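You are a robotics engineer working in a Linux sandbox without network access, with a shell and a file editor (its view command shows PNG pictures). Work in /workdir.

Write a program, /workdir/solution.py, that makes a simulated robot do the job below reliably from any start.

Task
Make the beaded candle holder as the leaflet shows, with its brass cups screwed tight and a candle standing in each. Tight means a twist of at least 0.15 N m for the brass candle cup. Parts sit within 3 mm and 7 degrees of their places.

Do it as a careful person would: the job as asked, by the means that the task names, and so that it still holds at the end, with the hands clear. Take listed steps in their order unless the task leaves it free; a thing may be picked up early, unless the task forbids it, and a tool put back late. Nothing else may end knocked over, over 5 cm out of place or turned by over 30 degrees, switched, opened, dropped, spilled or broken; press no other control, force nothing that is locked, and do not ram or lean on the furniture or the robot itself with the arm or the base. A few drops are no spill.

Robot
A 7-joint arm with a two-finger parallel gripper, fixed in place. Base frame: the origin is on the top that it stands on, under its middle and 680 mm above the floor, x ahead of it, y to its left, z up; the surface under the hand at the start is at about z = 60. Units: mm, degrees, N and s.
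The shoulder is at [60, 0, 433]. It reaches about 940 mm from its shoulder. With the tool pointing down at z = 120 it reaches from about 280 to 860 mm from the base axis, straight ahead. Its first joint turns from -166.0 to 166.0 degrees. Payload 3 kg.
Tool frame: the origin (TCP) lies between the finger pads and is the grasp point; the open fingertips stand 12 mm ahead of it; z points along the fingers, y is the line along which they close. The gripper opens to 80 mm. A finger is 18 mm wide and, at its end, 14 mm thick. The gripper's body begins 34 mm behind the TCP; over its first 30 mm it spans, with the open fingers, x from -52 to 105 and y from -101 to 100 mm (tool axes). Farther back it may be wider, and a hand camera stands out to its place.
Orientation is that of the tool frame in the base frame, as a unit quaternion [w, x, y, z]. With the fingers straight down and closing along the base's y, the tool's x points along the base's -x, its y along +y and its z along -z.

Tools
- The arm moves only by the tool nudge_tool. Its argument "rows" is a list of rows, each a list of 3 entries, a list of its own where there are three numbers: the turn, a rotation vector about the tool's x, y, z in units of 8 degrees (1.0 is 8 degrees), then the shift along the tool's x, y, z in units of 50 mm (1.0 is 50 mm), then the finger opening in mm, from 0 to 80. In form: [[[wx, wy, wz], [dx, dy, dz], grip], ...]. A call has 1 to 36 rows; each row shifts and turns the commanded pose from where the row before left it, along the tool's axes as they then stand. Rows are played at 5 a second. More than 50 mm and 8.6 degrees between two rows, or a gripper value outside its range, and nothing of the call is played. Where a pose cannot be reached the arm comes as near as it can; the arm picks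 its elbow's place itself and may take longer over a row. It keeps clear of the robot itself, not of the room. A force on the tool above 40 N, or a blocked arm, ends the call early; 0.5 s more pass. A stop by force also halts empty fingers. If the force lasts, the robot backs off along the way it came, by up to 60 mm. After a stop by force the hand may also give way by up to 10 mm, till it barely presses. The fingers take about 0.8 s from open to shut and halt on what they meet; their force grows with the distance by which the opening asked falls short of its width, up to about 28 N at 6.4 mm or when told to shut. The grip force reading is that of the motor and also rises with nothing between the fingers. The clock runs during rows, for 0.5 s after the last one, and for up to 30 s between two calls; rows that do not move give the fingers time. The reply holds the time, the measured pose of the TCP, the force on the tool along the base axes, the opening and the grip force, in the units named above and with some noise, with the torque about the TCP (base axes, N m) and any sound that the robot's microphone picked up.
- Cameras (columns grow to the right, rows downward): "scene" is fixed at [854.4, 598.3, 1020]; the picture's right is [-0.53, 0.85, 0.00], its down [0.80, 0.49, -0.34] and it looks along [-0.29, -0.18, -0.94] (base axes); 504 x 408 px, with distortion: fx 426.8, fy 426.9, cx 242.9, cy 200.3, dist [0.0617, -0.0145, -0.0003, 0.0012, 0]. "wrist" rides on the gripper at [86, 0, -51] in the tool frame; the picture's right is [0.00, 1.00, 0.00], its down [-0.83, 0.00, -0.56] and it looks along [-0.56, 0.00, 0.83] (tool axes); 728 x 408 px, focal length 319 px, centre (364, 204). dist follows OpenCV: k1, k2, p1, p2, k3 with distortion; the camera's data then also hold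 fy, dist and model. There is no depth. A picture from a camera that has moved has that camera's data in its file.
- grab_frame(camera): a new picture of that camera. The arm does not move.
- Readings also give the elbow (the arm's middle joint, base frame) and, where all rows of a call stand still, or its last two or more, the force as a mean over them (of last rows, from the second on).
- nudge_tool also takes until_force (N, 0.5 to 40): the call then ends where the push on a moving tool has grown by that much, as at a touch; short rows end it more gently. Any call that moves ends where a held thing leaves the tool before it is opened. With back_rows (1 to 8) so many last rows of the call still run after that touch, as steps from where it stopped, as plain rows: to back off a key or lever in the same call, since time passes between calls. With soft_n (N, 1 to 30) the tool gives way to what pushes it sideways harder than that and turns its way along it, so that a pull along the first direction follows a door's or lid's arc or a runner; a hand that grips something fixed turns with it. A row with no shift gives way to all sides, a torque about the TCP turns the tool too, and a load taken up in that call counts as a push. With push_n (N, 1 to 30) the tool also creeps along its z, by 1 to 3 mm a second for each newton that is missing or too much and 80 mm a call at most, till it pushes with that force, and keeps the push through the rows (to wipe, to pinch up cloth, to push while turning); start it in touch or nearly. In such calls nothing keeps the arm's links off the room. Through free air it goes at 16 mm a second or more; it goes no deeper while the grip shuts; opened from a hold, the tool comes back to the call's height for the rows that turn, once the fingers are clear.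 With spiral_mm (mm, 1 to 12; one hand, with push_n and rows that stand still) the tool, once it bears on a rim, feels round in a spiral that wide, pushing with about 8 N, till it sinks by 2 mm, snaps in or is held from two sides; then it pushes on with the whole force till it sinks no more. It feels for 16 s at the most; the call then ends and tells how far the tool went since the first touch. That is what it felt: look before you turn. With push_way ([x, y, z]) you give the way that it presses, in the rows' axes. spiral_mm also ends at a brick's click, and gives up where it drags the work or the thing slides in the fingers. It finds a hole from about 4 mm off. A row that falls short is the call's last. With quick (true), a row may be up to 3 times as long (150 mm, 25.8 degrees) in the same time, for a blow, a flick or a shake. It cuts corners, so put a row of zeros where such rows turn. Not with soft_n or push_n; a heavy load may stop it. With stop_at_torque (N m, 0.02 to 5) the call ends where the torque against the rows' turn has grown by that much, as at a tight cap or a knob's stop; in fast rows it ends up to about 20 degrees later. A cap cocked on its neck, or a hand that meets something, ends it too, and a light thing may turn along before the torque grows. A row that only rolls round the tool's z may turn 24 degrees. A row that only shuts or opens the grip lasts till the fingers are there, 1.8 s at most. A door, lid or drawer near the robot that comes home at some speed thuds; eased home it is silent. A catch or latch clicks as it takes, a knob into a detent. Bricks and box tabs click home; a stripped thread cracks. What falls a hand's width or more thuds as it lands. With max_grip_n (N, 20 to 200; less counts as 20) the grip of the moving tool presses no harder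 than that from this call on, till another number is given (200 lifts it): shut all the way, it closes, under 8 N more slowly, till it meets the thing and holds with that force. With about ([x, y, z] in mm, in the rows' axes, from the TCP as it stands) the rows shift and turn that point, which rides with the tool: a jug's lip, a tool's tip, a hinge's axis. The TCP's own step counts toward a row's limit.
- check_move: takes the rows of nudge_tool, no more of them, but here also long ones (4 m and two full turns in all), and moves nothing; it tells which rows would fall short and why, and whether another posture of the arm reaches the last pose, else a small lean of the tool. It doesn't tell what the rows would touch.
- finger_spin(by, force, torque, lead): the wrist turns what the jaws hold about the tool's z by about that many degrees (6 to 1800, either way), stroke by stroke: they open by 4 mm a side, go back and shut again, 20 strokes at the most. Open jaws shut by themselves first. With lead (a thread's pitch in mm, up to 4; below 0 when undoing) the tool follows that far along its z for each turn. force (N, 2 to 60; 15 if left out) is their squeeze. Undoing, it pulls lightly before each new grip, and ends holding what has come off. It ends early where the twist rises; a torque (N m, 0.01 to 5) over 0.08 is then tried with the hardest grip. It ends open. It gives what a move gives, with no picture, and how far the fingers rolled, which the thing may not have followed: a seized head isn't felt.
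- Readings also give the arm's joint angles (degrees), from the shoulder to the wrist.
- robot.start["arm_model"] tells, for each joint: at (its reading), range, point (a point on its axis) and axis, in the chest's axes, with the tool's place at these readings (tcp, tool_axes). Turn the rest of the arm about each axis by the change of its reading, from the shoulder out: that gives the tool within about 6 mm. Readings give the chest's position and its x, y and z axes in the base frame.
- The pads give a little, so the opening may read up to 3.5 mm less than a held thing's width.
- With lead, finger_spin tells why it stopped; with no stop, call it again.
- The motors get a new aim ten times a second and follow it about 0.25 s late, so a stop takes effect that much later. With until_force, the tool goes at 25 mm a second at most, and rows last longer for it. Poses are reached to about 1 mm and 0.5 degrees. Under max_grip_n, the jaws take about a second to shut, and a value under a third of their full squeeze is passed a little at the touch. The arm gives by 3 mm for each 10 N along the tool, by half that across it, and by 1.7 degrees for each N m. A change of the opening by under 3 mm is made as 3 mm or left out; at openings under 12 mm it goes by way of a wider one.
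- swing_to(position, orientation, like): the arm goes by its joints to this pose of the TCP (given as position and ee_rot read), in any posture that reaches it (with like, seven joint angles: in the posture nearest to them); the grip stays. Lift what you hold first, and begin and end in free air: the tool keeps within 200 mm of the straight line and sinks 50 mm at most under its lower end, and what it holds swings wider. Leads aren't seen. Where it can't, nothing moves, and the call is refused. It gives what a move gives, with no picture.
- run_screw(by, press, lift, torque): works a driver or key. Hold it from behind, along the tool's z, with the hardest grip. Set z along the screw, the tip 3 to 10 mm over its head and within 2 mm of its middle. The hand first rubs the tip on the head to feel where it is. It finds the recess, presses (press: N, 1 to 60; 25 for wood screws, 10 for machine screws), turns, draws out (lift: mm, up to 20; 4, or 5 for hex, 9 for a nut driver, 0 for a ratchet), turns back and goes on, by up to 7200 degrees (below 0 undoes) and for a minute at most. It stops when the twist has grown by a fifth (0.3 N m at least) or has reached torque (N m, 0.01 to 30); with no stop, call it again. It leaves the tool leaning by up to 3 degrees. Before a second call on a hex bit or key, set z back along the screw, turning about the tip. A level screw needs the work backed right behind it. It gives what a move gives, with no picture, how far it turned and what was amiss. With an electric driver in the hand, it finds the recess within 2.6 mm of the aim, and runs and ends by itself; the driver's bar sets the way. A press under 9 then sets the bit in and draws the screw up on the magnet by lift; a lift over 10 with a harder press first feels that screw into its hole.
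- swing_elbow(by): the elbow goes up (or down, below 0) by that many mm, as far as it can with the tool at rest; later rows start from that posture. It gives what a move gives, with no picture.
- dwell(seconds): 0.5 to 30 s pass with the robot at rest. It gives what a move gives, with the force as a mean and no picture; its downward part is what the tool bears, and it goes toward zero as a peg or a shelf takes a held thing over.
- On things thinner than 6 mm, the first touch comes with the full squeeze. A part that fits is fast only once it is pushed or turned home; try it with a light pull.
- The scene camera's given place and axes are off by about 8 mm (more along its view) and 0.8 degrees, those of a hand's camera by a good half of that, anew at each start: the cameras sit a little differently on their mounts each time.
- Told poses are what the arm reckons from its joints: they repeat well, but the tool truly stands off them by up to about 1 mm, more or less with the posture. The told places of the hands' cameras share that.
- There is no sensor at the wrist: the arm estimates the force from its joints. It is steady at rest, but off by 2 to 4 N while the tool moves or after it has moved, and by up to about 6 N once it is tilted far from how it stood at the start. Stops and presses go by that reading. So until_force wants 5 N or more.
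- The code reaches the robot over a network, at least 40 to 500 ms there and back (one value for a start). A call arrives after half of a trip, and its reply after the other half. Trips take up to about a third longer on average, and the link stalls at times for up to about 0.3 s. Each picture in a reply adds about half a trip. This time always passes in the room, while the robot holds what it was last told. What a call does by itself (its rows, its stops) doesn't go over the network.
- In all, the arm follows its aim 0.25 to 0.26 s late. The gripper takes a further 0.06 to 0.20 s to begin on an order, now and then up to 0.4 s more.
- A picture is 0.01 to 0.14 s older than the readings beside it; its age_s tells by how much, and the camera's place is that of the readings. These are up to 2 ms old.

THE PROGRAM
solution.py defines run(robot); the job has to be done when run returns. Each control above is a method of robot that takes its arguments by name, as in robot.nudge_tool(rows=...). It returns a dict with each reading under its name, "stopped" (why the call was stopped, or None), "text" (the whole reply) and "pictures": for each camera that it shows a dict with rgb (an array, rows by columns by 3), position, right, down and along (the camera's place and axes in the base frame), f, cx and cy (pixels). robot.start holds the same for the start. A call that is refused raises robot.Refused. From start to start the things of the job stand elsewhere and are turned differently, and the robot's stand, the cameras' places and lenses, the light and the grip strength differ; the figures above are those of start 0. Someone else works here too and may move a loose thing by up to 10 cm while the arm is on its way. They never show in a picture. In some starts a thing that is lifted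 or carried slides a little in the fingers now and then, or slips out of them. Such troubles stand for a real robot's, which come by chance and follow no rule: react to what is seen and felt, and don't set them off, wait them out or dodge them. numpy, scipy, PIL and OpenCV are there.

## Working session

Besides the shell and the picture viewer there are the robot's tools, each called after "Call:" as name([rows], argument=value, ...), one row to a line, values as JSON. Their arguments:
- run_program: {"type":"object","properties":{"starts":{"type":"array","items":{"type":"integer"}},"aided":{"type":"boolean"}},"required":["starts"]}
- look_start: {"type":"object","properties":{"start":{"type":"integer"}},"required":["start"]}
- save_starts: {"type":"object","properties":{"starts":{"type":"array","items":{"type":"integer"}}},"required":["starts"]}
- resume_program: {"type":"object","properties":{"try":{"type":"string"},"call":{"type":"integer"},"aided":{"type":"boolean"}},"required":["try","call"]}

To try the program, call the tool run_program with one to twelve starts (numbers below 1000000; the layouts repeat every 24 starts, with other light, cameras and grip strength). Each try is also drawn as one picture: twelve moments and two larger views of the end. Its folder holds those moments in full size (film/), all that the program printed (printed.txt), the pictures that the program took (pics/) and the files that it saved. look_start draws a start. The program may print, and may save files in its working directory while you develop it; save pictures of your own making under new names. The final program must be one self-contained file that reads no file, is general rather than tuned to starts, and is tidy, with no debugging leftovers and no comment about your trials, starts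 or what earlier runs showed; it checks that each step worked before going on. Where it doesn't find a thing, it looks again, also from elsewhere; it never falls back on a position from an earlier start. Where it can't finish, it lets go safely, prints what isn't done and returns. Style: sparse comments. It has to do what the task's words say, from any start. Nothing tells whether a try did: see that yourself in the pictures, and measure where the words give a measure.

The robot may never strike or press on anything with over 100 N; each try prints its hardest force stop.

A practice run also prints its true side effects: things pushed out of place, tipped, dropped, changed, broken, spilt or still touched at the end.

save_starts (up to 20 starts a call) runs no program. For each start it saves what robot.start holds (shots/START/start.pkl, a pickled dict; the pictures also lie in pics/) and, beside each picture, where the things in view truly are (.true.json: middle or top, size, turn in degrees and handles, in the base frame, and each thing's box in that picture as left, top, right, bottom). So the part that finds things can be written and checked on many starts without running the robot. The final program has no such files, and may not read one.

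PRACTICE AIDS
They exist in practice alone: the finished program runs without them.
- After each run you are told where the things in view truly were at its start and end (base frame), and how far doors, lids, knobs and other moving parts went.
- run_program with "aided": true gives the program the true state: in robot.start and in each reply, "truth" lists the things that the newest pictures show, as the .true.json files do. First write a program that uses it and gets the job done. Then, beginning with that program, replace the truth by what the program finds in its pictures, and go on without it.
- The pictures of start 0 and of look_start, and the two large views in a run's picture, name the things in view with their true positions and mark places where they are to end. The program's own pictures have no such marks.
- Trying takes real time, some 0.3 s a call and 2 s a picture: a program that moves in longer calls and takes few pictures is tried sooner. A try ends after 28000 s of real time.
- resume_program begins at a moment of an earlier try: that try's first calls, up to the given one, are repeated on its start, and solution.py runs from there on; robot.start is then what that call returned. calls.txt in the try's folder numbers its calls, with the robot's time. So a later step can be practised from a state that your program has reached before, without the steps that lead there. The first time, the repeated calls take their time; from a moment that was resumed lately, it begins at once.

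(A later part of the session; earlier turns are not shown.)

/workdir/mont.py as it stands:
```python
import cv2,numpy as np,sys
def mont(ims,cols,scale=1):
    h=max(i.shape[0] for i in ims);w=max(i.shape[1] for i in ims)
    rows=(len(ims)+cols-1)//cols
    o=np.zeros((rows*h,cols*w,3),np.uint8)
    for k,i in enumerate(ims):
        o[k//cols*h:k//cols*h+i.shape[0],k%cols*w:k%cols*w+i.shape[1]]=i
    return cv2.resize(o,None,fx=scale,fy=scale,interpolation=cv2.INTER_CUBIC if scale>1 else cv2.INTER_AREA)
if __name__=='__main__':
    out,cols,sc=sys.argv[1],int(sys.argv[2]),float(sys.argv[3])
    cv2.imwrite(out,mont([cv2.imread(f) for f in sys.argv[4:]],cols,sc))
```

View /workdir/v/a.png

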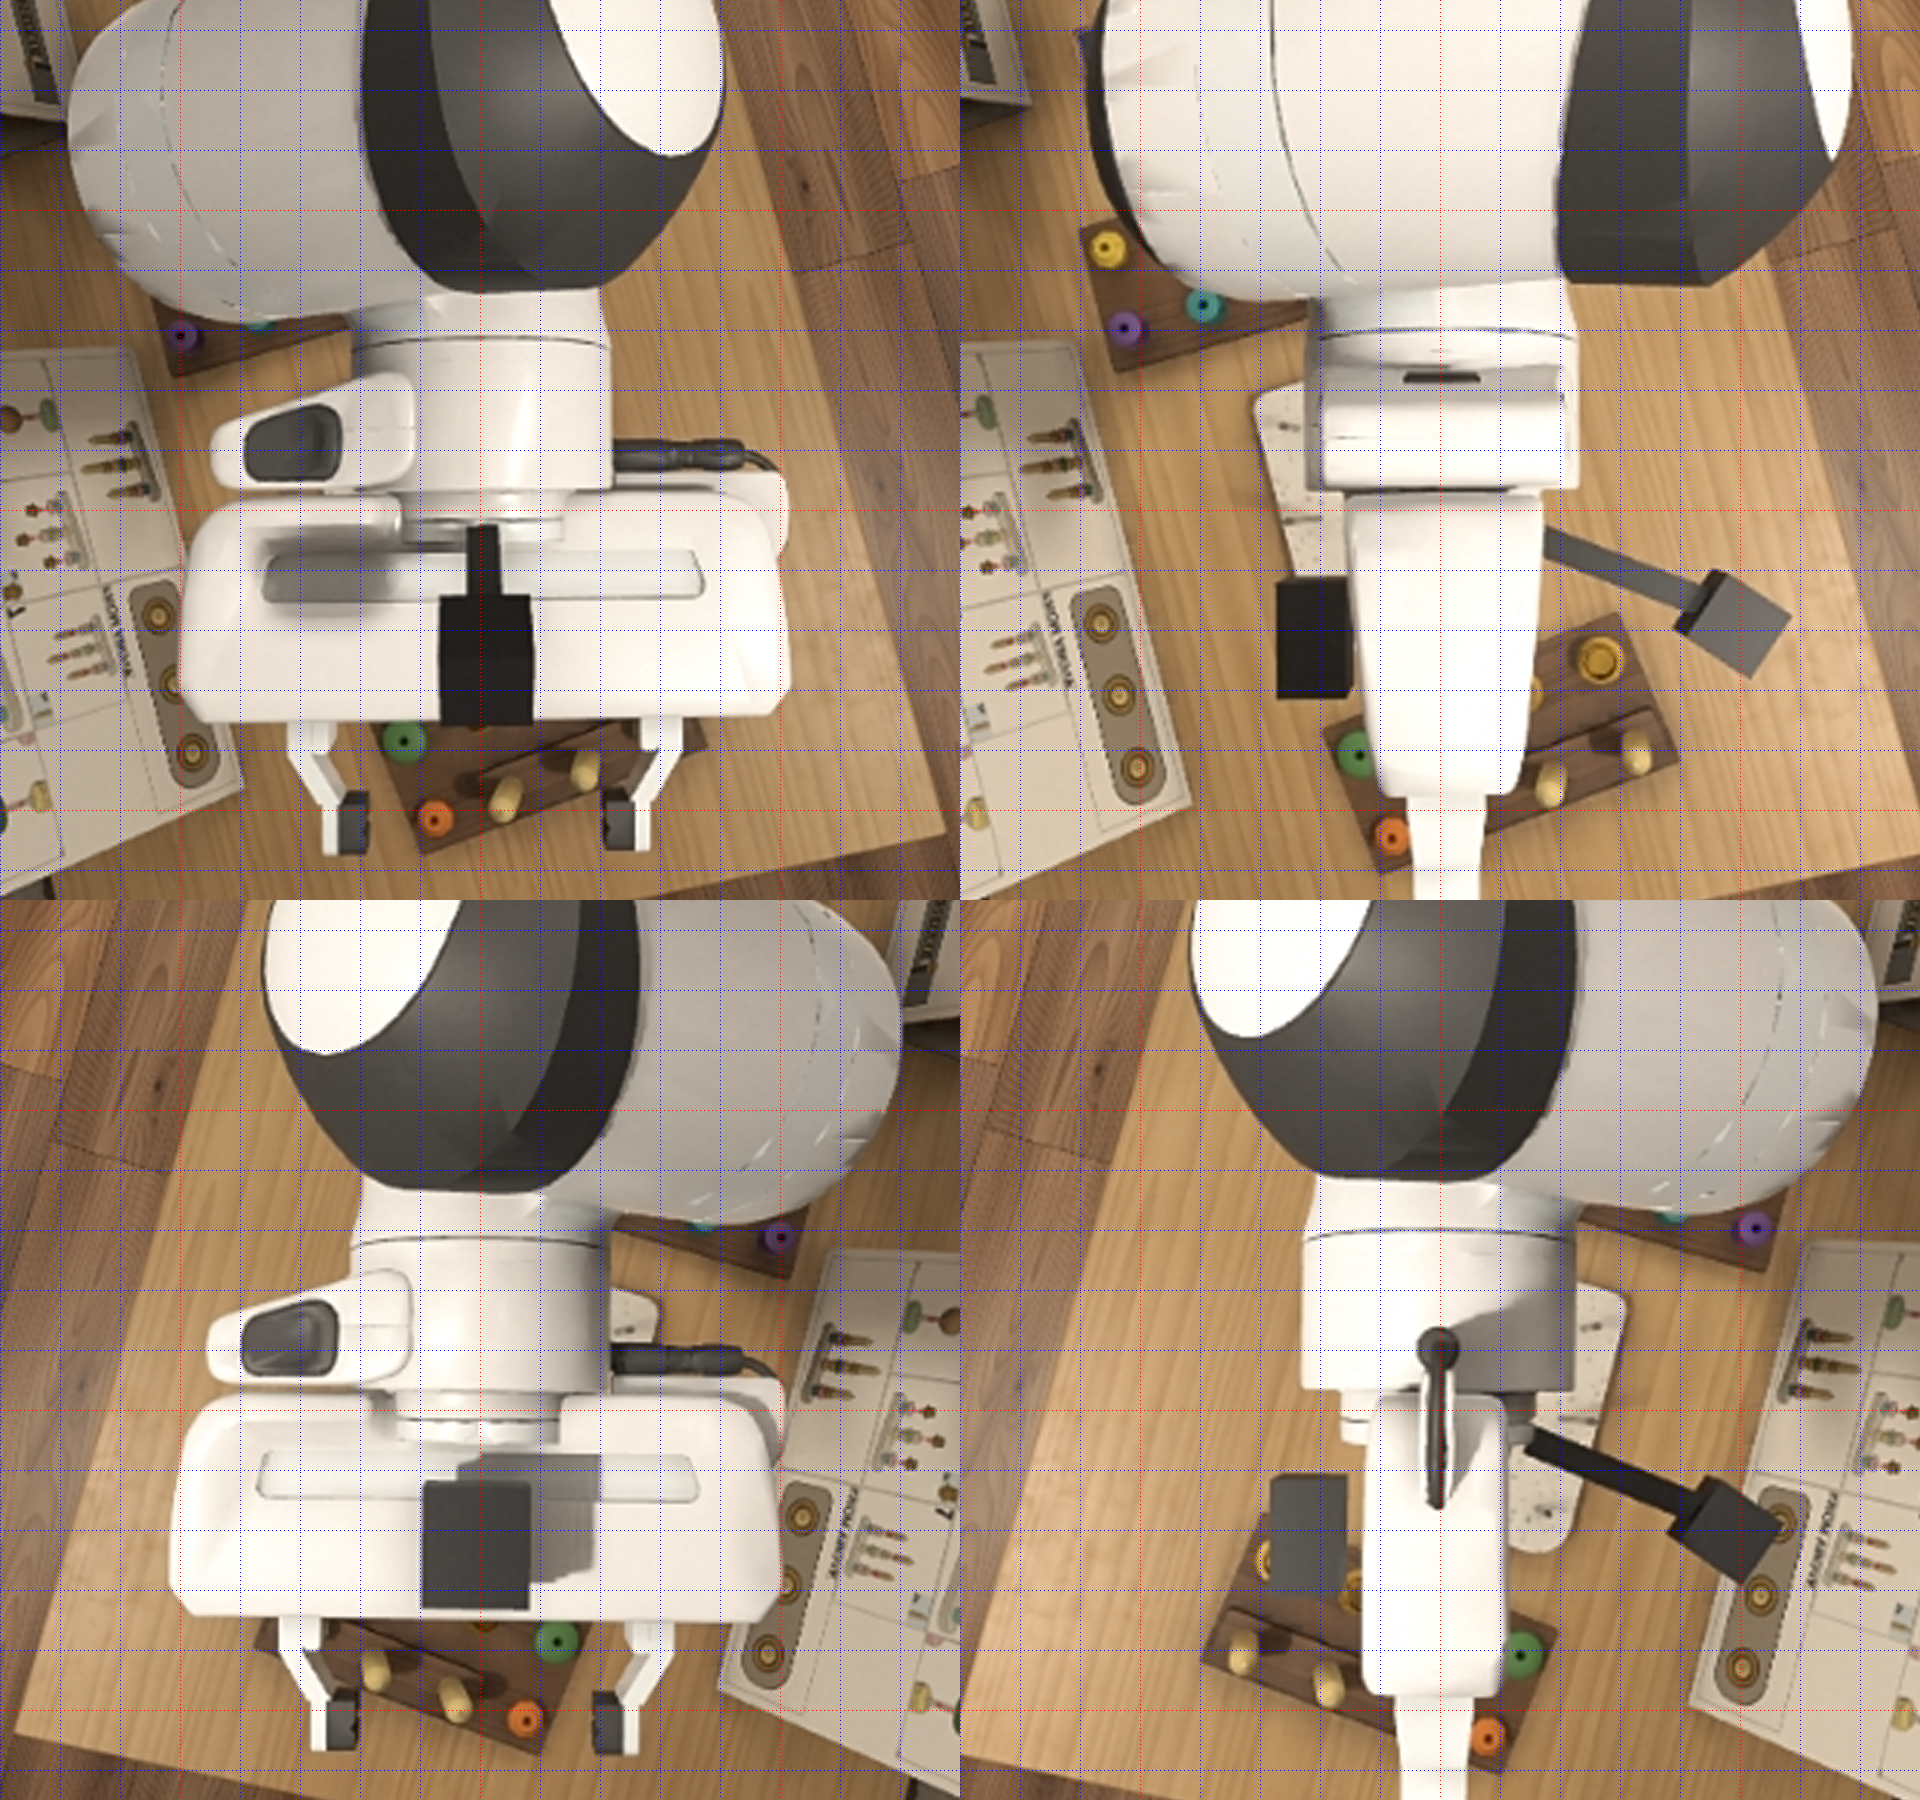

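```bash
cd /workdir; cat > dev/kin0.py <<'E'
import numpy as np, json, pickle
from scipy.spatial.transform import Rotation as Rot
np.set_printoptions(precision=1,suppress=True,linewidth=200)
def Rz(a): a=np.radians(a); c,s=np.cos(a),np.sin(a); return np.array([[c,-s,0],[s,c,0],[0,0,1]])
def Ry(a): a=np.radians(a); c,s=np.cos(a),np.sin(a); return np.array([[c,0,s],[0,1,0],[-s,0,c]])
def Rx(a): a=np.radians(a); c,s=np.cos(a),np.sin(a); return np.array([[1,0,0],[0,c,-s],[0,s,c]])
DOWN=np.diag([-1.,1,-1])
def ori(yaw,tilt=0): return Rz(yaw)@Ry(-tilt)@DOWN
S=np.array([60,0,433.])
DH=[(0,0,0),(0,0,-90),(0,316,90),(82.5,0,90),(-82.5,384,-90),(0,0,90),(88,0,90)]
def frames(q):
    th=[q[0],q[1],q[2],-q[3],q[4],180-q[5],q[6]+45]
    p=S.copy();R=np.eye(3);out=[]
    for (a,d,al),t in zip(DH,th):
        p=p+R[:,0]*a; R=R@Rx(al); p=p+R[:,2]*d; R=R@Rz(t); out.append((p,R))
    return out,(p+207*R[:,2],R@Rz(135))
if __name__=='__main__':
    for i in range(0,24,4):
        s=pickle.load(open(f'shots/{i}/start.pkl','rb'))
        f,(p,R)=frames(s['joint angles']); q=s['ee_rot']
        print(p-s['position'],f[3][0]-s['elbow'],Rot.from_matrix(R.T@Rot.from_quat([*q[1:],q[0]]).as_matrix()).as_rotvec(degrees=True))
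    for q,P in [([ 14.9,45.1,40.1,125.7,-53.7,61.,7. ],[315.4,338.7,82.8]),([3.8,24.6,14.1,154.4,106.6,23.9,-180.3],[340.4,124.9,83.8]),([80.4,-13.3,-74.8,111.4,152.8,18.1,111.7],[723.6,17.2,622.6])]:
        print(frames(q)[1][0]-P)
E
python3 dev/kin0.py
python3 - <<'E'
import sys; sys.path.insert(0,'.')
import pickle,numpy as np,cv2
from mont import mont
ims=[]
for i,z in [(15,100),(1,100),(23,100),(3,100),(16,100),(20,100)]:
    p=pickle.load(open(f'shots/{i}/start.pkl','rb'))['pictures']['scene']
    g=np.stack(np.meshgrid(np.arange(-250,350.),np.arange(300,-300.,-1)),2); X=np.dstack([g,np.full(g.shape[:2],z)])
    A=np.stack([p['right'],p['down'],p['along']],1); Y=((X-p['position'])@A).reshape(-1,3)
    U=cv2.projectPoints(Y,np.zeros(3),np.zeros(3),np.array([[p['f'],0,p['cx']],[0,p['fy'],p['cy']],[0,0,1]]),np.array(p['dist']))[0].reshape(g.shape).astype(np.float32)
    im=cv2.remap(np.asarray(p['rgb'])[...,::-1],U[...,0],U[...,1],cv2.INTER_CUBIC)
    for x in range(-250,350,50): im[::4,x+250]=(0,0,255) if x==0 else (255,255,0)
    for y in range(-250,300,50): im[300-y,::4]=(0,0,255) if y==0 else (255,255,0)
    ims.append(im)
cv2.imwrite('v/a.png',mont(ims,3))
E
```

```text
[-0.6  0.4 -0.4] [ 0.5  0.1 -0.5] [-0.  -0.1  0. ]
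[-0.5 -0.  -0.2] [-0.4 -0.4 -0.1] [ 0. -0. -0.]
[-0.2 -0.2 -0.5] [ 0.3  0.  -0.2] [ 0.  0. -0.]
[-0.1  0.5 -0.3] [ 0.6  0.  -0. ] [ 0.1 -0.1 -0. ]
[-0.3  0.1  0.1] [-0.2 -0.2 -0.2] [-0.  -0.   0.1]
[-0.2  0.  -0.1] [ 0.4  0.3 -0.6] [0. 0. 0.]
[-0.2 -0.  -0.4]
[ 0.4 -0.3  0.4]
[-0.1  0.1 -0.2]
```

View /workdir/v/a.png

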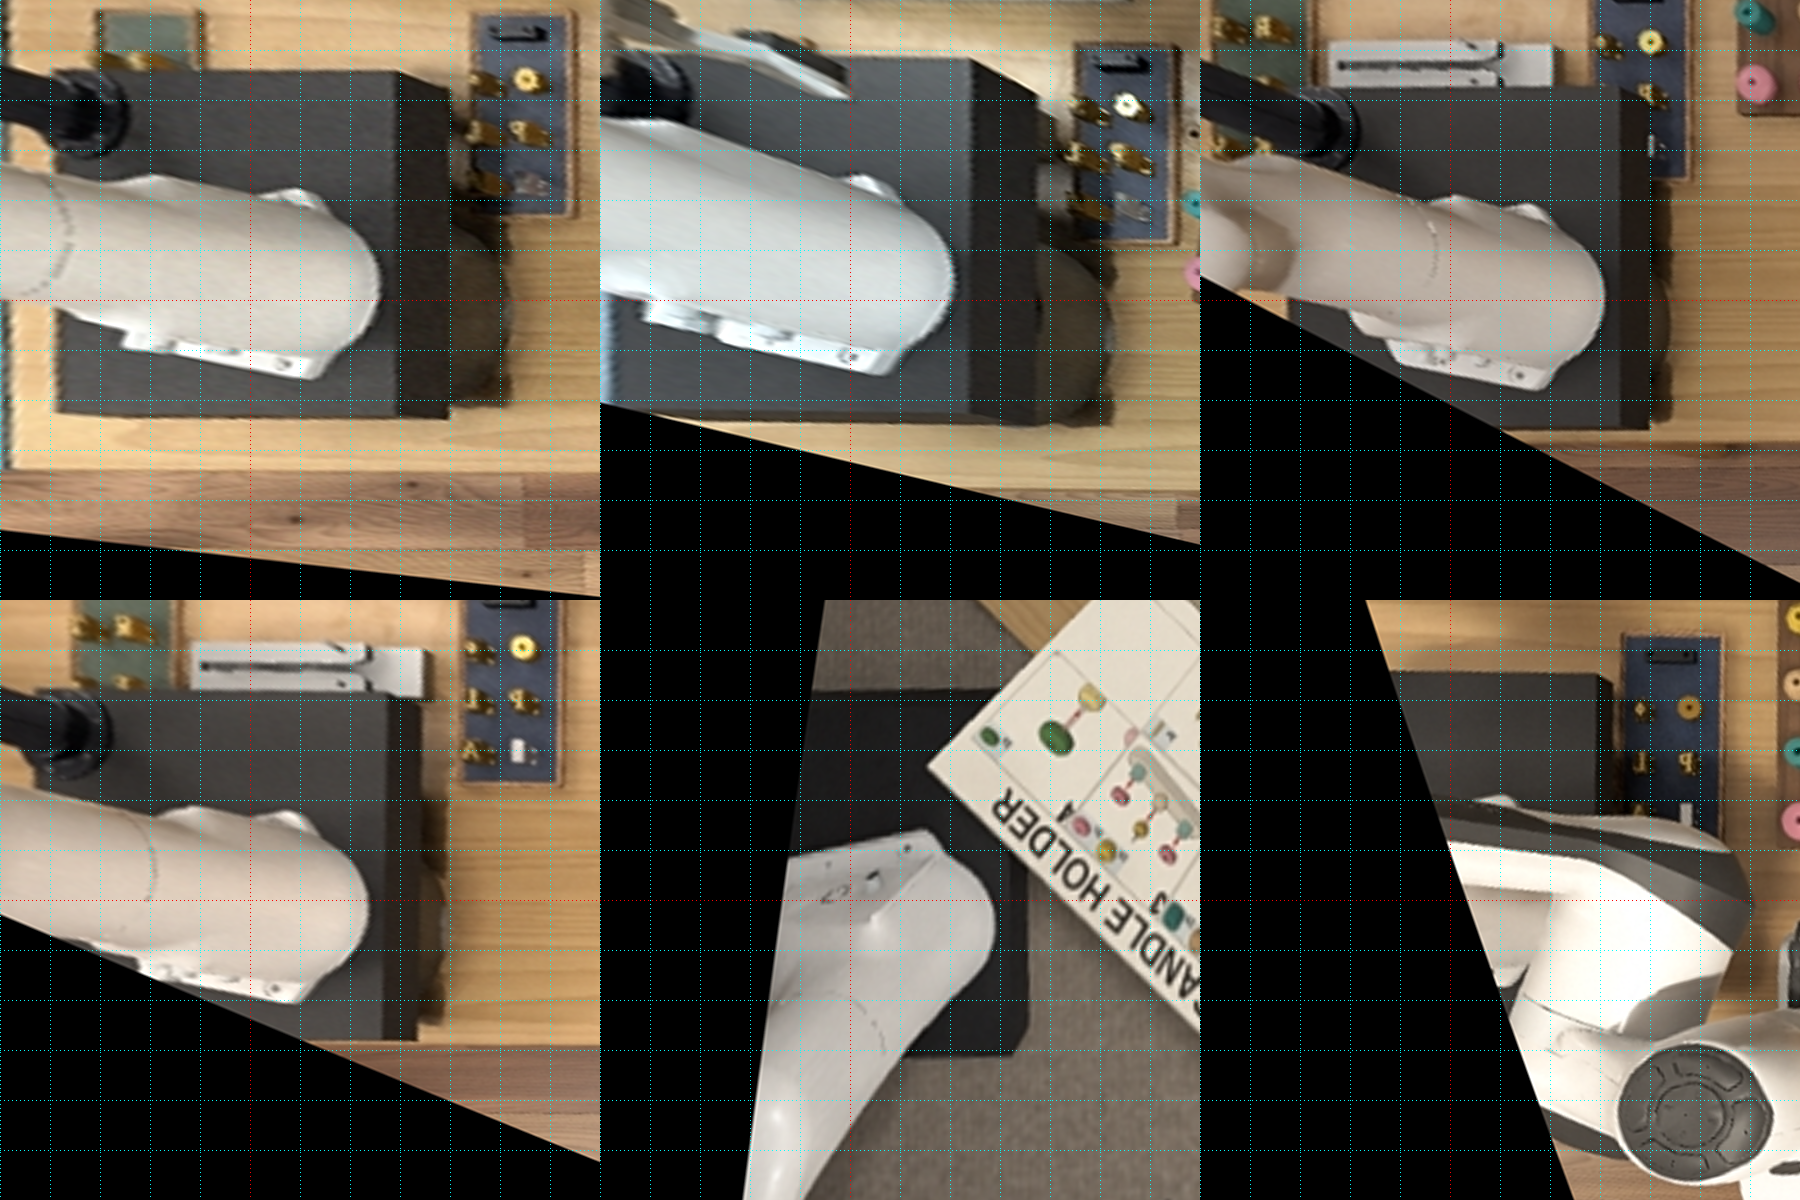

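```bash
cd /workdir; cat > dev/a_kin.py <<'E'
import cv2
import numpy as np
from scipy.spatial.transform import Rotation

UP = np.array([0.0, 0.0, 1.0])


def unit(v):
    return v / np.linalg.norm(v, axis=-1, keepdims=True)


def wrap(angle, period=360.0):
    return (angle + period / 2) % period - period / 2


def heading(v):
    return float(np.degrees(np.arctan2(v[1], v[0])))


def turn(axis, angle):
    c, s = np.cos(np.radians(angle)), np.sin(np.radians(angle))
    i, j = (axis + 1) % 3, (axis + 2) % 3
    m = np.eye(3)
    m[i, i], m[i, j], m[j, i], m[j, j] = c, -s, s, c
    return m


def from_rotvec(v):
    return Rotation.from_rotvec(v, degrees=True).as_matrix()


def to_rotvec(m):
    return Rotation.from_matrix(m).as_rotvec(degrees=True)


def facing(yaw, tilt=0.0):
    """Tool axes with the camera looking towards yaw and the fingers leaning that way by tilt."""
    return turn(2, yaw) @ turn(1, -tilt) @ np.diag([-1.0, 1.0, -1.0])


def yaw_tilt(rot):
    yaw = heading(rot[:, 1]) - 90
    ahead = turn(2, yaw)[:, 0]
    return yaw, float(np.degrees(np.arctan2(rot[:, 2] @ ahead, -rot[2, 2])))


# ---------------------------------------------------------------- the arm and its room

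SHOULDER = np.array([60.0, 0.0, 433.0])
LINKS = [(0, 0, 0), (0, 0, -90), (0, 316, 90), (82.5, 0, 90), (-82.5, 384, -90), (0, 0, 90), (88, 0, 90)]
LIMITS = np.array([[-164, 164], [-99, 99], [-164, 164], [6, 174], [-164, 164], [-33, 179], [-209, 119]])
UPPER, FORE = np.hypot(316, 82.5), np.hypot(384, 82.5)
UPPER_BEND, FORE_BEND = np.arctan2(82.5, 316), np.arctan2(82.5, 384)
# link, two ends in its frame, radius
CAPSULES = [(2, (0, 0, -316), (0, 0, -70), 57), (2, (0, 0, -70), (82, 50, 0), 56),
            (3, (0, 0, -57), (0, 0, 57), 56), (3, (0, 0, 50), (-82, 100, 0), 56),
            (4, (0, 0, -260), (0, 0, -200), 56), (4, (0, 0, -200), (0, 80, -60), 42),
            (4, (0, 80, -60), (0, 80, 0), 50), (5, (0, 0, 0), (88, 10, 0), 52),
            (6, (0, 0, -30), (0, 0, 62), 46)]
# low and high corners in the tool frame
HAND = np.array([[(-21, -101, -60), (21, 101, -34)], [(-30, -103, -145), (30, 103, -60)],
                 [(-52, -18, -77), (-21, 18, -36)], [(78, -14, -80), (114, 14, -43)],
                 [(21, -6, -98), (86, 6, -62)]], float)


def link_frames(joints):
    q = joints
    place, rot, frames = SHOULDER, np.eye(3), []
    for (a, d, twist), angle in zip(LINKS, (q[0], q[1], q[2], -q[3], q[4], 180 - q[5], q[6] + 45)):
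        place = place + rot[:, 0] * a
        rot = rot @ turn(0, twist)
        place = place + rot[:, 2] * d
        rot = rot @ turn(2, angle)
        frames.append((place, rot))
    return frames


def solve_joints(place, rot):
    """The posture for a tool pose with the elbow as upright as the joints allow, or None."""
    def dot(a, b):
        return (a * b).sum(-1, keepdims=True)

    def angle_about(axis, a, b):
        return np.degrees(np.arctan2(dot(np.cross(a, b), axis), dot(a, b)))

    q7 = np.tile(np.arange(LIMITS[6, 0] + 4, LIMITS[6, 1] - 3, 1.0), 2)[:, None]
    side = np.repeat([1.0, -1.0], len(q7) // 2)[:, None]
    z7 = rot[:, 2]
    x6 = -np.cos(np.radians(q7)) * rot[:, 0] + np.sin(np.radians(q7)) * rot[:, 1]
    z6 = np.cross(z7, x6)
    line = place - 207 * z7 - 88 * x6 - SHOULDER
    span = np.linalg.norm(line, axis=1, keepdims=True)
    line = line / span
    with np.errstate(invalid="ignore", divide="ignore"):
        at_shoulder = np.arccos((UPPER ** 2 + span ** 2 - FORE ** 2) / (2 * UPPER * span)) + UPPER_BEND
        at_wrist = np.arccos((FORE ** 2 + span ** 2 - UPPER ** 2) / (2 * FORE * span)) + FORE_BEND
        along = dot(line, z6)
        across = unit(z6 - along * line)
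        share = along / np.tan(at_wrist) / np.sqrt(1 - along ** 2)
        out = share * across + side * np.sqrt(1 - share ** 2) * np.cross(line, across)
        z3 = np.cos(at_shoulder) * line + np.sin(at_shoulder) * out
        z5 = np.cos(at_wrist) * line - np.sin(at_wrist) * out
        z4 = np.cross(line, out)
        flip = np.sign(dot(z3[:, :2], line[:, :2]))
        q1 = np.arctan2(flip * z3[:, 1:2], flip * z3[:, :1])
        z2 = np.hstack([-np.sin(q1), np.cos(q1), 0 * q1])
        q = np.hstack([np.degrees(q1), flip * np.degrees(np.arccos(z3[:, 2:])), angle_about(z3, -z2, z4),
                       np.degrees(at_shoulder + at_wrist), angle_about(z5, z4, z6),
                       wrap(angle_about(z6, z7, z5) - 70) + 70, q7])
        swivel = np.degrees(np.arccos(np.clip(dot(out, unit(UP - line[:, 2:] * line)), -1, 1)))[:, 0]
        ok = ((q > LIMITS[:, 0] + 2) & (q < LIMITS[:, 1] - 2)).all(1) & (swivel < 50) & (abs(q[:, 4]) < 120)
    if not ok.any():
        return None
    return q[ok][np.argmin(swivel[ok] + 0.1 * abs(q[ok, 4]))]


def hand_boxes(opening):
    half = opening / 2
    fingers = [[(-9, half, -6), (9, half + 14.5, 12)], [(-10, half + 6, -14), (10, half + 20, -6)],
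               [(-11, half + 9, -34), (11, half + 27, -14)]]
    fingers = np.array(fingers, float)
    return np.concatenate([HAND, fingers, np.sort(fingers * [1, -1, 1], axis=1)])


def hand_gap(place, rot, opening, points, floor):
    boxes = hand_boxes(opening)
    middle, half = boxes.mean(1), (boxes[:, 1] - boxes[:, 0]) / 2
    gap = (place[2] + middle @ rot[2] - half @ abs(rot[2])).min() - floor
    local = (points - place) @ rot
    local = local[(abs(local - (30, 0, -65)) < (130, 150, 125)).all(1)]
    if len(local):
        d = abs(local[:, None] - middle) - half
        gap = min(gap, (np.linalg.norm(np.maximum(d, 0), axis=2) + np.minimum(d.max(2), 0)).min())
    return gap


def arm_gap(joints, points):
    frames, gap = link_frames(joints), np.inf
    for link, a, b, radius in CAPSULES:
        origin, rot = frames[link]
        a, ab = origin + rot @ a, rot @ np.subtract(b, a)
        d = points - a
        d -= np.clip(d @ ab / (ab @ ab), 0, 1)[:, None] * ab
        gap = min(gap, np.sqrt((d * d).sum(1).min()) - radius)
    return gap
E
cat > dev/t_reach.py <<'E'
import sys,json,pickle,time; sys.path.insert(0,'dev')
from a_kin import *
np.set_printoptions(precision=1,suppress=True,linewidth=200)
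for q in [[ 14.9,45.1,40.1,125.7,-53.7,61.,7. ],[3.8,24.6,14.1,154.4,106.6,23.9,-180.3],[44.0, -15.3, 0.8, 156.0, 0.3, 39.3, 44.3]]:
    p,R=link_frames(q)[6]; P=p+207*R[:,2]; R=R@turn(2,135); t=time.time(); s=solve_joints(P,R); t=time.time()-t
    p2,R2=link_frames(s)[6]; print(s,p2+207*R2[:,2]-P,to_rotvec(R.T@R2@turn(2,135)),t)
for i in range(24):
    th={}
    for n in ['scene','wrist']:
        for t in json.load(open(f'shots/{i}/pics/000_{n}.true.json'))['things']: th[(t['name'],tuple(t['centre']))]=t
    L=[t for t in th.values() if 'leaf' in t['name']]
    z0=60 if any(t['foot_top_z'][0]>50 for t in th.values()) else 0
    pts=np.array([[0,0,-1000.]])
    if L:
        L=L[0]; R=turn(2,L['yaw']); u,v=np.meshgrid(np.linspace(-210,210,43),np.linspace(0,1,15))
        pts=np.c_[u.ravel(),-96+145*v.ravel(),265*v.ravel()]@R.T+[*L['centre'][:2],60]
    out=[]
    for t in th.values():
        k=t['name'].split()[0]
        if k not in ('pink','green','beeswax','brass','teal') or 'letter' in t['name'] or 'nut' in t['name']: continue
        c=np.array(t['centre']); r=np.hypot(c[0]-60,c[1]); az=heading(c-SHOULDER)
        if k=='beeswax': c[2]+=18
        if k=='brass': c[2]+=12
        best=None
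        for tilt in sorted(range(-45,46,5),key=abs):
            R=facing(az+180,-tilt) if tilt>0 else facing(az,tilt)
            p=c-R[:,2]*(7 if k in('pink','green') else 3); q=solve_joints(p,R)
            if q is None: continue
            g=arm_gap(q,pts)
            if best is None or min(g,25)+min(q[3],45)>best[0]: best=(min(g,25)+min(q[3],45),tilt,round(g),round(q[3]))
        if best is None or best[1]!=0: out.append(f'{k[:4]}{r:.0f}:{best and best[1:]}')
    print(i,' '.join(out))
E
python3 dev/t_reach.py
```

```text
[ 57.1  34.2   0.2 128.9 -22.5  44.9 -13. ] [ 0. -0.  0.] [ 0.  0. -0.] 0.0015876293182373047
[-11.1  40.8   0.6 156.2 -71.3 -30.7 -34. ] [-0. -0. -0.] [-0.  0. -0.] 0.0011544227600097656
[ 46.2 -15.3  -1.5 156.   -0.7  39.3  45. ] [-0. -0. -0.] [0. 0. 0.] 0.0011632442474365234
0 pink847:(25, 29, 49) pink816:(15, 59, 55)
1 pink194:(-5, 1151, 171) teal235:(-5, 1159, 166) bees807:(10, 1377, 49) bees800:(10, 1377, 55) bees798:(10, 1377, 56)
2 pink870:(40, -9, 45) teal804:(10, 60, 54) pink845:(25, 31, 50)
3 gree813:(20, 1333, 52) bees793:(5, 1377, 49) bees815:(15, 1377, 54) bees843:(25, 1373, 48) bras778:(5, 1377, 54)
4 pink830:(20, 49, 54) pink793:(5, 57, 51)
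5 pink826:(15, 38, 48) pink785:(5, 73, 56)
6 pink835:(20, 40, 51) pink802:(10, 65, 55)
7 pink854:(35, 24, 54) teal788:(5, 67, 54) pink828:(15, 33, 47)
8 pink822:(15, 48, 51) pink785:(5, 73, 56)
9 bees798:(10, 1377, 56)
10 bees839:(25, 1372, 51) bees831:(20, 1377, 50) bees829:(20, 1377, 51)
11 pink824:(15, 45, 50) pink785:(5, 74, 56) bees803:(5, 77, 50)
12 pink844:(25, 34, 51) teal785:(5, 73, 57) pink807:(10, 55, 52)
13 pink856:(35, 20, 53) teal787:(5, 69, 55) pink840:(20, 25, 46) bees797:(5, 91, 55)
14 bees832:(20, 1377, 50) bees816:(15, 1377, 53) bees806:(10, 1377, 50)
15 bees785:(5, 1377, 55)
16 pink830:(20, 48, 54) pink794:(5, 54, 50)
17 bees822:(15, 1377, 48) bees812:(10, 1377, 46) bees807:(10, 1377, 49)
18 pink836:(20, 36, 49) pink806:(10, 58, 53)
19 pink835:(20, 1377, 50) pink820:(15, 1377, 53)
20 bees788:(5, 1377, 52) bees806:(10, 1377, 51)
21 pink858:(35, 17, 51) teal794:(5, 55, 51) pink830:(20, 48, 54)
22 pink870:(40, -10, 45) teal800:(10, 68, 56) pink855:(35, 23, 54)
23 
```

```bash
cd /workdir; cat > dev/lib1.py <<'E'

import time, pickle
np.set_printoptions(precision=2,suppress=True,linewidth=200)
def q2R(q): return Rotation.from_quat([q[1],q[2],q[3],q[0]]).as_matrix()
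class Arm:
    def __init__(s,robot):
        s.r=robot; s.take(robot.start); s.grip=80 if s.w>78 else 0; s.sync(); s.n=0
    def sync(s): s.cp,s.cR=s.p.copy(),s.R.copy()
    def take(s,o):
        s.o=o; s.p=np.array(o['position'],float); s.R=q2R(o['ee_rot']); s.w=o['width']; s.q=np.array(o['joint angles']); return o
    def say(s,tag,full=False):
        o=s.o; print(tag,'p',s.p,'err',s.p-s.cp,'rot',to_rotvec(s.cR.T@s.R).round(1),'F',o['contact_force'],'T',o['torque'],'w',s.w,o['gripper_force'],o['stopped'],'clk',o['clock'],{k:v for k,v in o.items() if k not in ('stopped','text','clock','position','ee_rot','contact_force','torque','width','gripper_force','joint angles','elbow','chest position','chest axes','truth','pictures',"joints allow a turn about the tool's z of")})
        if full: print('   ',o['text'].replace('\n',' | '))
    def rows(s,p,yaw=None,tilt=None,step=45):
        y0,t0=yaw_tilt(s.cR)
        if hasattr(s,'yaw'): y0=s.yaw+wrap(y0-s.yaw)
        yaw=y0 if yaw is None else yaw; tilt=t0 if tilt is None else tilt; p0=s.cp.copy(); p=np.array(p,float)
        n=max(1,int(np.ceil(max(np.linalg.norm(p-p0)/step,np.hypot(yaw-y0,tilt-t0)/7.5)))); out=[]
        for i in range(1,n+1):
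            R=facing(y0+(yaw-y0)*i/n,t0+(tilt-t0)*i/n); P=p0+(p-p0)*i/n
            out.append([(to_rotvec(s.cR.T@R)/8).tolist(),(s.cR.T@(P-s.cp)/50).tolist(),float(s.grip)]); s.cp,s.cR=P,R
        s.yaw=yaw
        return out
    def go(s,p,yaw=None,tilt=None,step=45,grip=None,tag='go',**k):
        if grip is not None: s.grip=grip
        rows=s.rows(p,yaw,tilt,step)
        for i in range(0,len(rows),36):
            o=s.take(s.r.nudge_tool(rows=rows[i:i+36],**k))
            if o['stopped']: break
        if tag!='go' or o['stopped']: s.say(tag)
        if o['stopped']: s.sync()
        return o
    def hold(s,grip,n=1,tag='grip',**k):
        s.grip=grip; o=s.take(s.r.nudge_tool(rows=[[[0,0,0],[0,0,0],grip]]*n,**k)); s.say(tag); return o
    def snap(s,name,cam='wrist'):
        o=s.r.grab_frame(camera=cam); pic=o['pictures'][cam]
        pickle.dump({'pic':dict(pic),'p':s.p,'R':s.R,'w':s.w,'truth':o.get('truth')},open(name+'.pkl','wb'))
        cv2.imwrite(name+'.png',np.asarray(pic['rgb'])[...,::-1]); s.truth=o.get('truth')
        return pic
    def near(s,p,r=40):
        for t in s.truth or []:
            if np.linalg.norm((np.array(t['centre'])-p)[:2])<r: print('      truth',{k:v for k,v in t.items() if k not in('size','box')})
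E
cat dev/a_kin.py dev/lib1.py > solution.py; cat >> solution.py <<'E'
def run(robot):
    a=Arm(robot); H=200
    def pick(n,x,y,z,w,yaw=90):
        a.go([a.p[0],a.p[1],H]); a.go([x,y,H],yaw,grip=w+20); a.go([x,y,z+45]); a.snap(n+'_pre'); a.go([x,y,z],step=20,tag='down'); a.snap(n+'_open'); a.hold(0); a.snap(n+'_shut')
        a.go([x,y,z+30],step=15,tag='lift'); a.go([x,y,H]); a.snap(n+'_held'); a.near(a.p)
    def put(n,x,y,top,z,off,w,yaw=90):
        a.go([x+off,y,H],yaw); a.go([x+off,y,top+32],tag='hover'); a.snap(n+'_hover'); a.near(a.p,30)
        o=a.go([x+off,y,z],step=10,until_force=6,tag='insert'); a.snap(n+'_in'); a.near(a.p,30)
        if a.p[2]>z+6:
            o=a.hold(0,n=3,tag='spiral',push_n=8,spiral_mm=4); a.say('',True); a.sync(); a.snap(n+'_sp'); a.near(a.p,30)
            a.go([a.p[0],a.p[1],z],step=10,until_force=6,tag='insert2')
        a.hold(w+14); a.go([a.p[0],a.p[1],top+45],tag='up'); a.snap(n+'_done'); a.near(a.p,30)
    pick('t1',348,265,24,29); put('t1',467,230,70,38+2,0,29,0)
    pick('t2',271,199,24,29); put('t2',623,230,70,38+2,2,29,0)
    pick('w1',342,193,26,34); put('w1',545,230,128,100,3,34,0)
    pick('p1',337,122,22,41); put('p1',467,230,70,60,1.5,41,0)
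    pick('p2',265,127,22,41); put('p2',623,230,70,60,0,41,0)
    pick('y',282,343,23,31); put('y',545,230,128,100,0,31,0)
    pick('g',723,323,22,41,60); put('g',545,230,128,100,0,41,0)
    pick('w2',276,271,26,34); put('w2',545,230,128,108,0,34,0)
    a.go([545,150,H],90); a.snap('end')
E
```

```text
(no output)
```

Call:
run_program(starts=[15], aided=true)

```text
start 15: the program ran to its end; ended at 231 s after 172 calls; force stops 4, the hardest at 128 N; side effects: none; picture: runs/007_start15/film.png
truly, at the start (base frame, mm): teal drum bead middle [348.0, 265.0, 20.0], turned -5.0 degrees; pink saucer bead middle [265.0, 127.0, 16.0], turned -5.0 degrees; wooden ball bead middle [342.0, 193.0, 23.0], turned -5.0 degrees; yellow faceted bead middle [282.0, 343.0, 19.0], turned -5.0 degrees; green saucer bead middle [723.0, 323.0, 16.0], turned 6.0 degrees; wooden ball bead middle [276.0, 271.0, 23.0], turned -5.0 degrees; teal drum bead middle [271.0, 199.0, 20.0], turned -5.0 degrees; pink saucer bead middle [337.0, 122.0, 16.0], turned -5.0 degrees; beeswax candle middle [815.0, 115.0, 51.0], turned 6.0 degrees; beeswax candle middle [808.0, 187.0, 51.0], turned 6.0 degrees; beeswax candle middle [801.0, 259.0, 51.0], turned 6.0 degrees; brass candle cup middle [744.0, 108.0, 25.0], turned -84.0 degrees; brass candle cup middle [737.0, 180.0, 25.0], turned -84.0 degrees; brass candle cup middle [730.0, 252.0, 25.0], turned -84.0 degrees; terrazzo candle base middle [545.0, 230.0, 64.0], turned 0.0 degrees; purple drum bead middle [354.0, 337.0, 20.0], turned -5.0 degrees
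truly, at the end (base frame, mm): teal drum bead middle [468.0, 232.0, 36.0], turned -96.0 degrees; pink saucer bead middle [286.0, 94.0, 16.0], turned -11.0 degrees; wooden ball bead middle [546.0, 230.0, 39.0], turned -107.0 degrees; yellow faceted bead middle [280.0, 310.0, 19.0], turned -108.0 degrees; green saucer bead middle [546.0, 230.0, 62.0], turned -56.0 degrees; wooden ball bead middle [282.0, 238.0, 23.0], turned 2.0 degrees; teal drum bead middle [623.0, 230.0, 36.0], turned -95.0 degrees; pink saucer bead middle [468.0, 231.0, 56.0], turned -94.0 degrees; beeswax candle middle [815.0, 115.0, 51.0], turned 6.0 degrees; beeswax candle middle [808.0, 187.0, 51.0], turned 6.0 degrees; beeswax candle middle [805.0, 253.0, 52.0], turned 6.0 degrees; brass candle cup middle [744.0, 108.0, 25.0], turned -84.0 degrees; brass candle cup middle [737.0, 180.0, 25.0], turned -84.0 degrees; brass candle cup middle [730.0, 252.0, 25.0], turned -84.0 degrees; terrazzo candle base middle [546.0, 231.0, 64.0], turned -1.0 degrees; bead board middle [319.0, 204.0, 7.0], turned 2.0 degrees
': 'the force on the tool passed its limit at 40 N (the readings are from after the stop); the commanded pose is now the measured one'}
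    clock: 223.4 | position: [544.2, 232.7, 139.9] | ee_rot: [-0.001, 0.0, 1.0, 0.0] | contact_force: [-1.2, -0.3, -0.1] | mean force: [-1.68, -0.25, 7.75] | torque: [-0.01, -0.14, -0.07] | width: 0.0 | gripper_force: 0.1 | joint angles: [-92.7, -55.1, 120.6, 122.5, 69.9, 48.8, -17.7] | elbow: [144.0, 280.2, 578.9] | joints allow a turn about the tool's z of: [140.0, -220.0] | the tool went since the first touch: [-0.7, 3.3, -0.1] | chest position: [0.0, 0.0, 433.0] | chest axes: [[1.0, 0.0, 0.0], [0.0, 1.0, 0.0], [0.0, 0.0, 1.0]] | stops so far: 4, the hardest at 128 N | stopped in row 3: the force on the tool passed its limit at 40 N (the readings are from after the stop); the commanded pose is now the measured one
      truth {'name': 'wooden ball bead', 'centre': [546.0, 230.0, 38.0], 'yaw': -107.0, 'tilt': 0, 'foot_top_z': [23.0, 53.0]}
      truth {'name': 'green saucer bead', 'centre': [546.0, 230.0, 61.0], 'yaw': -56.0, 'tilt': 0, 'foot_top_z': [53.0, 69.0]}
      truth {'name': 'terrazzo candle base', 'centre': [546.0, 231.0, 64.0], 'yaw': -1.0, 'tilt': 0, 'foot_top_z': [0.0, 128.0]}
insert2 p [544.3 232.5 140. ] err [ 0.1 -0.2 32. ] rot [ 0.  -0.1  0. ] F [-1.4, -1.4, -0.4] T [0.15, -0.11, 0.19] w 0.0 0.1 stopped in row 1: the force on the tool changed by as much as was asked; the commanded pose now lies on the row's line, as far along as the tool got clk 224.8 {'stops so far': '4, the hardest at 128 N', 'stopped in row 1': "the force on the tool changed by as much as was asked; the commanded pose now lies on the row's line, as far along as the tool got"}
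grip p [544.3 232.6 139.9] err [ 0.   0.1 -0.1] rot [0. 0. 0.] F [-0.8, -1.5, -1.1] T [0.19, -0.05, 0.19] w 47.6 0.0 None clk 226.0 {'mean force': [-0.9, -1.5, -1.11], 'stops so far': '4, the hardest at 128 N'}
up p [544.1 232.8 172.9] err [-0.2  0.2 -0.1] rot [-0.1  0.   0. ] F [0.0, 0.9, -1.3] T [0.04, 0.03, -0.02] w 47.6 0.0 None clk 227.0 {'stops so far': '4, the hardest at 128 N'}
      truth {'name': 'wooden ball bead', 'centre': [546.0, 230.0, 39.0], 'yaw': -107.0, 'tilt': 0, 'foot_top_z': [24.0, 54.0]}
      truth {'name': 'green saucer bead', 'centre': [546.0, 230.0, 62.0], 'yaw': -56.0, 'tilt': 0, 'foot_top_z': [54.0, 70.0]}
      truth {'name': 'terrazzo candle base', 'centre': [546.0, 231.0, 64.0], 'yaw': -1.0, 'tilt': 0, 'foot_top_z': [0.0, 128.0]}
```

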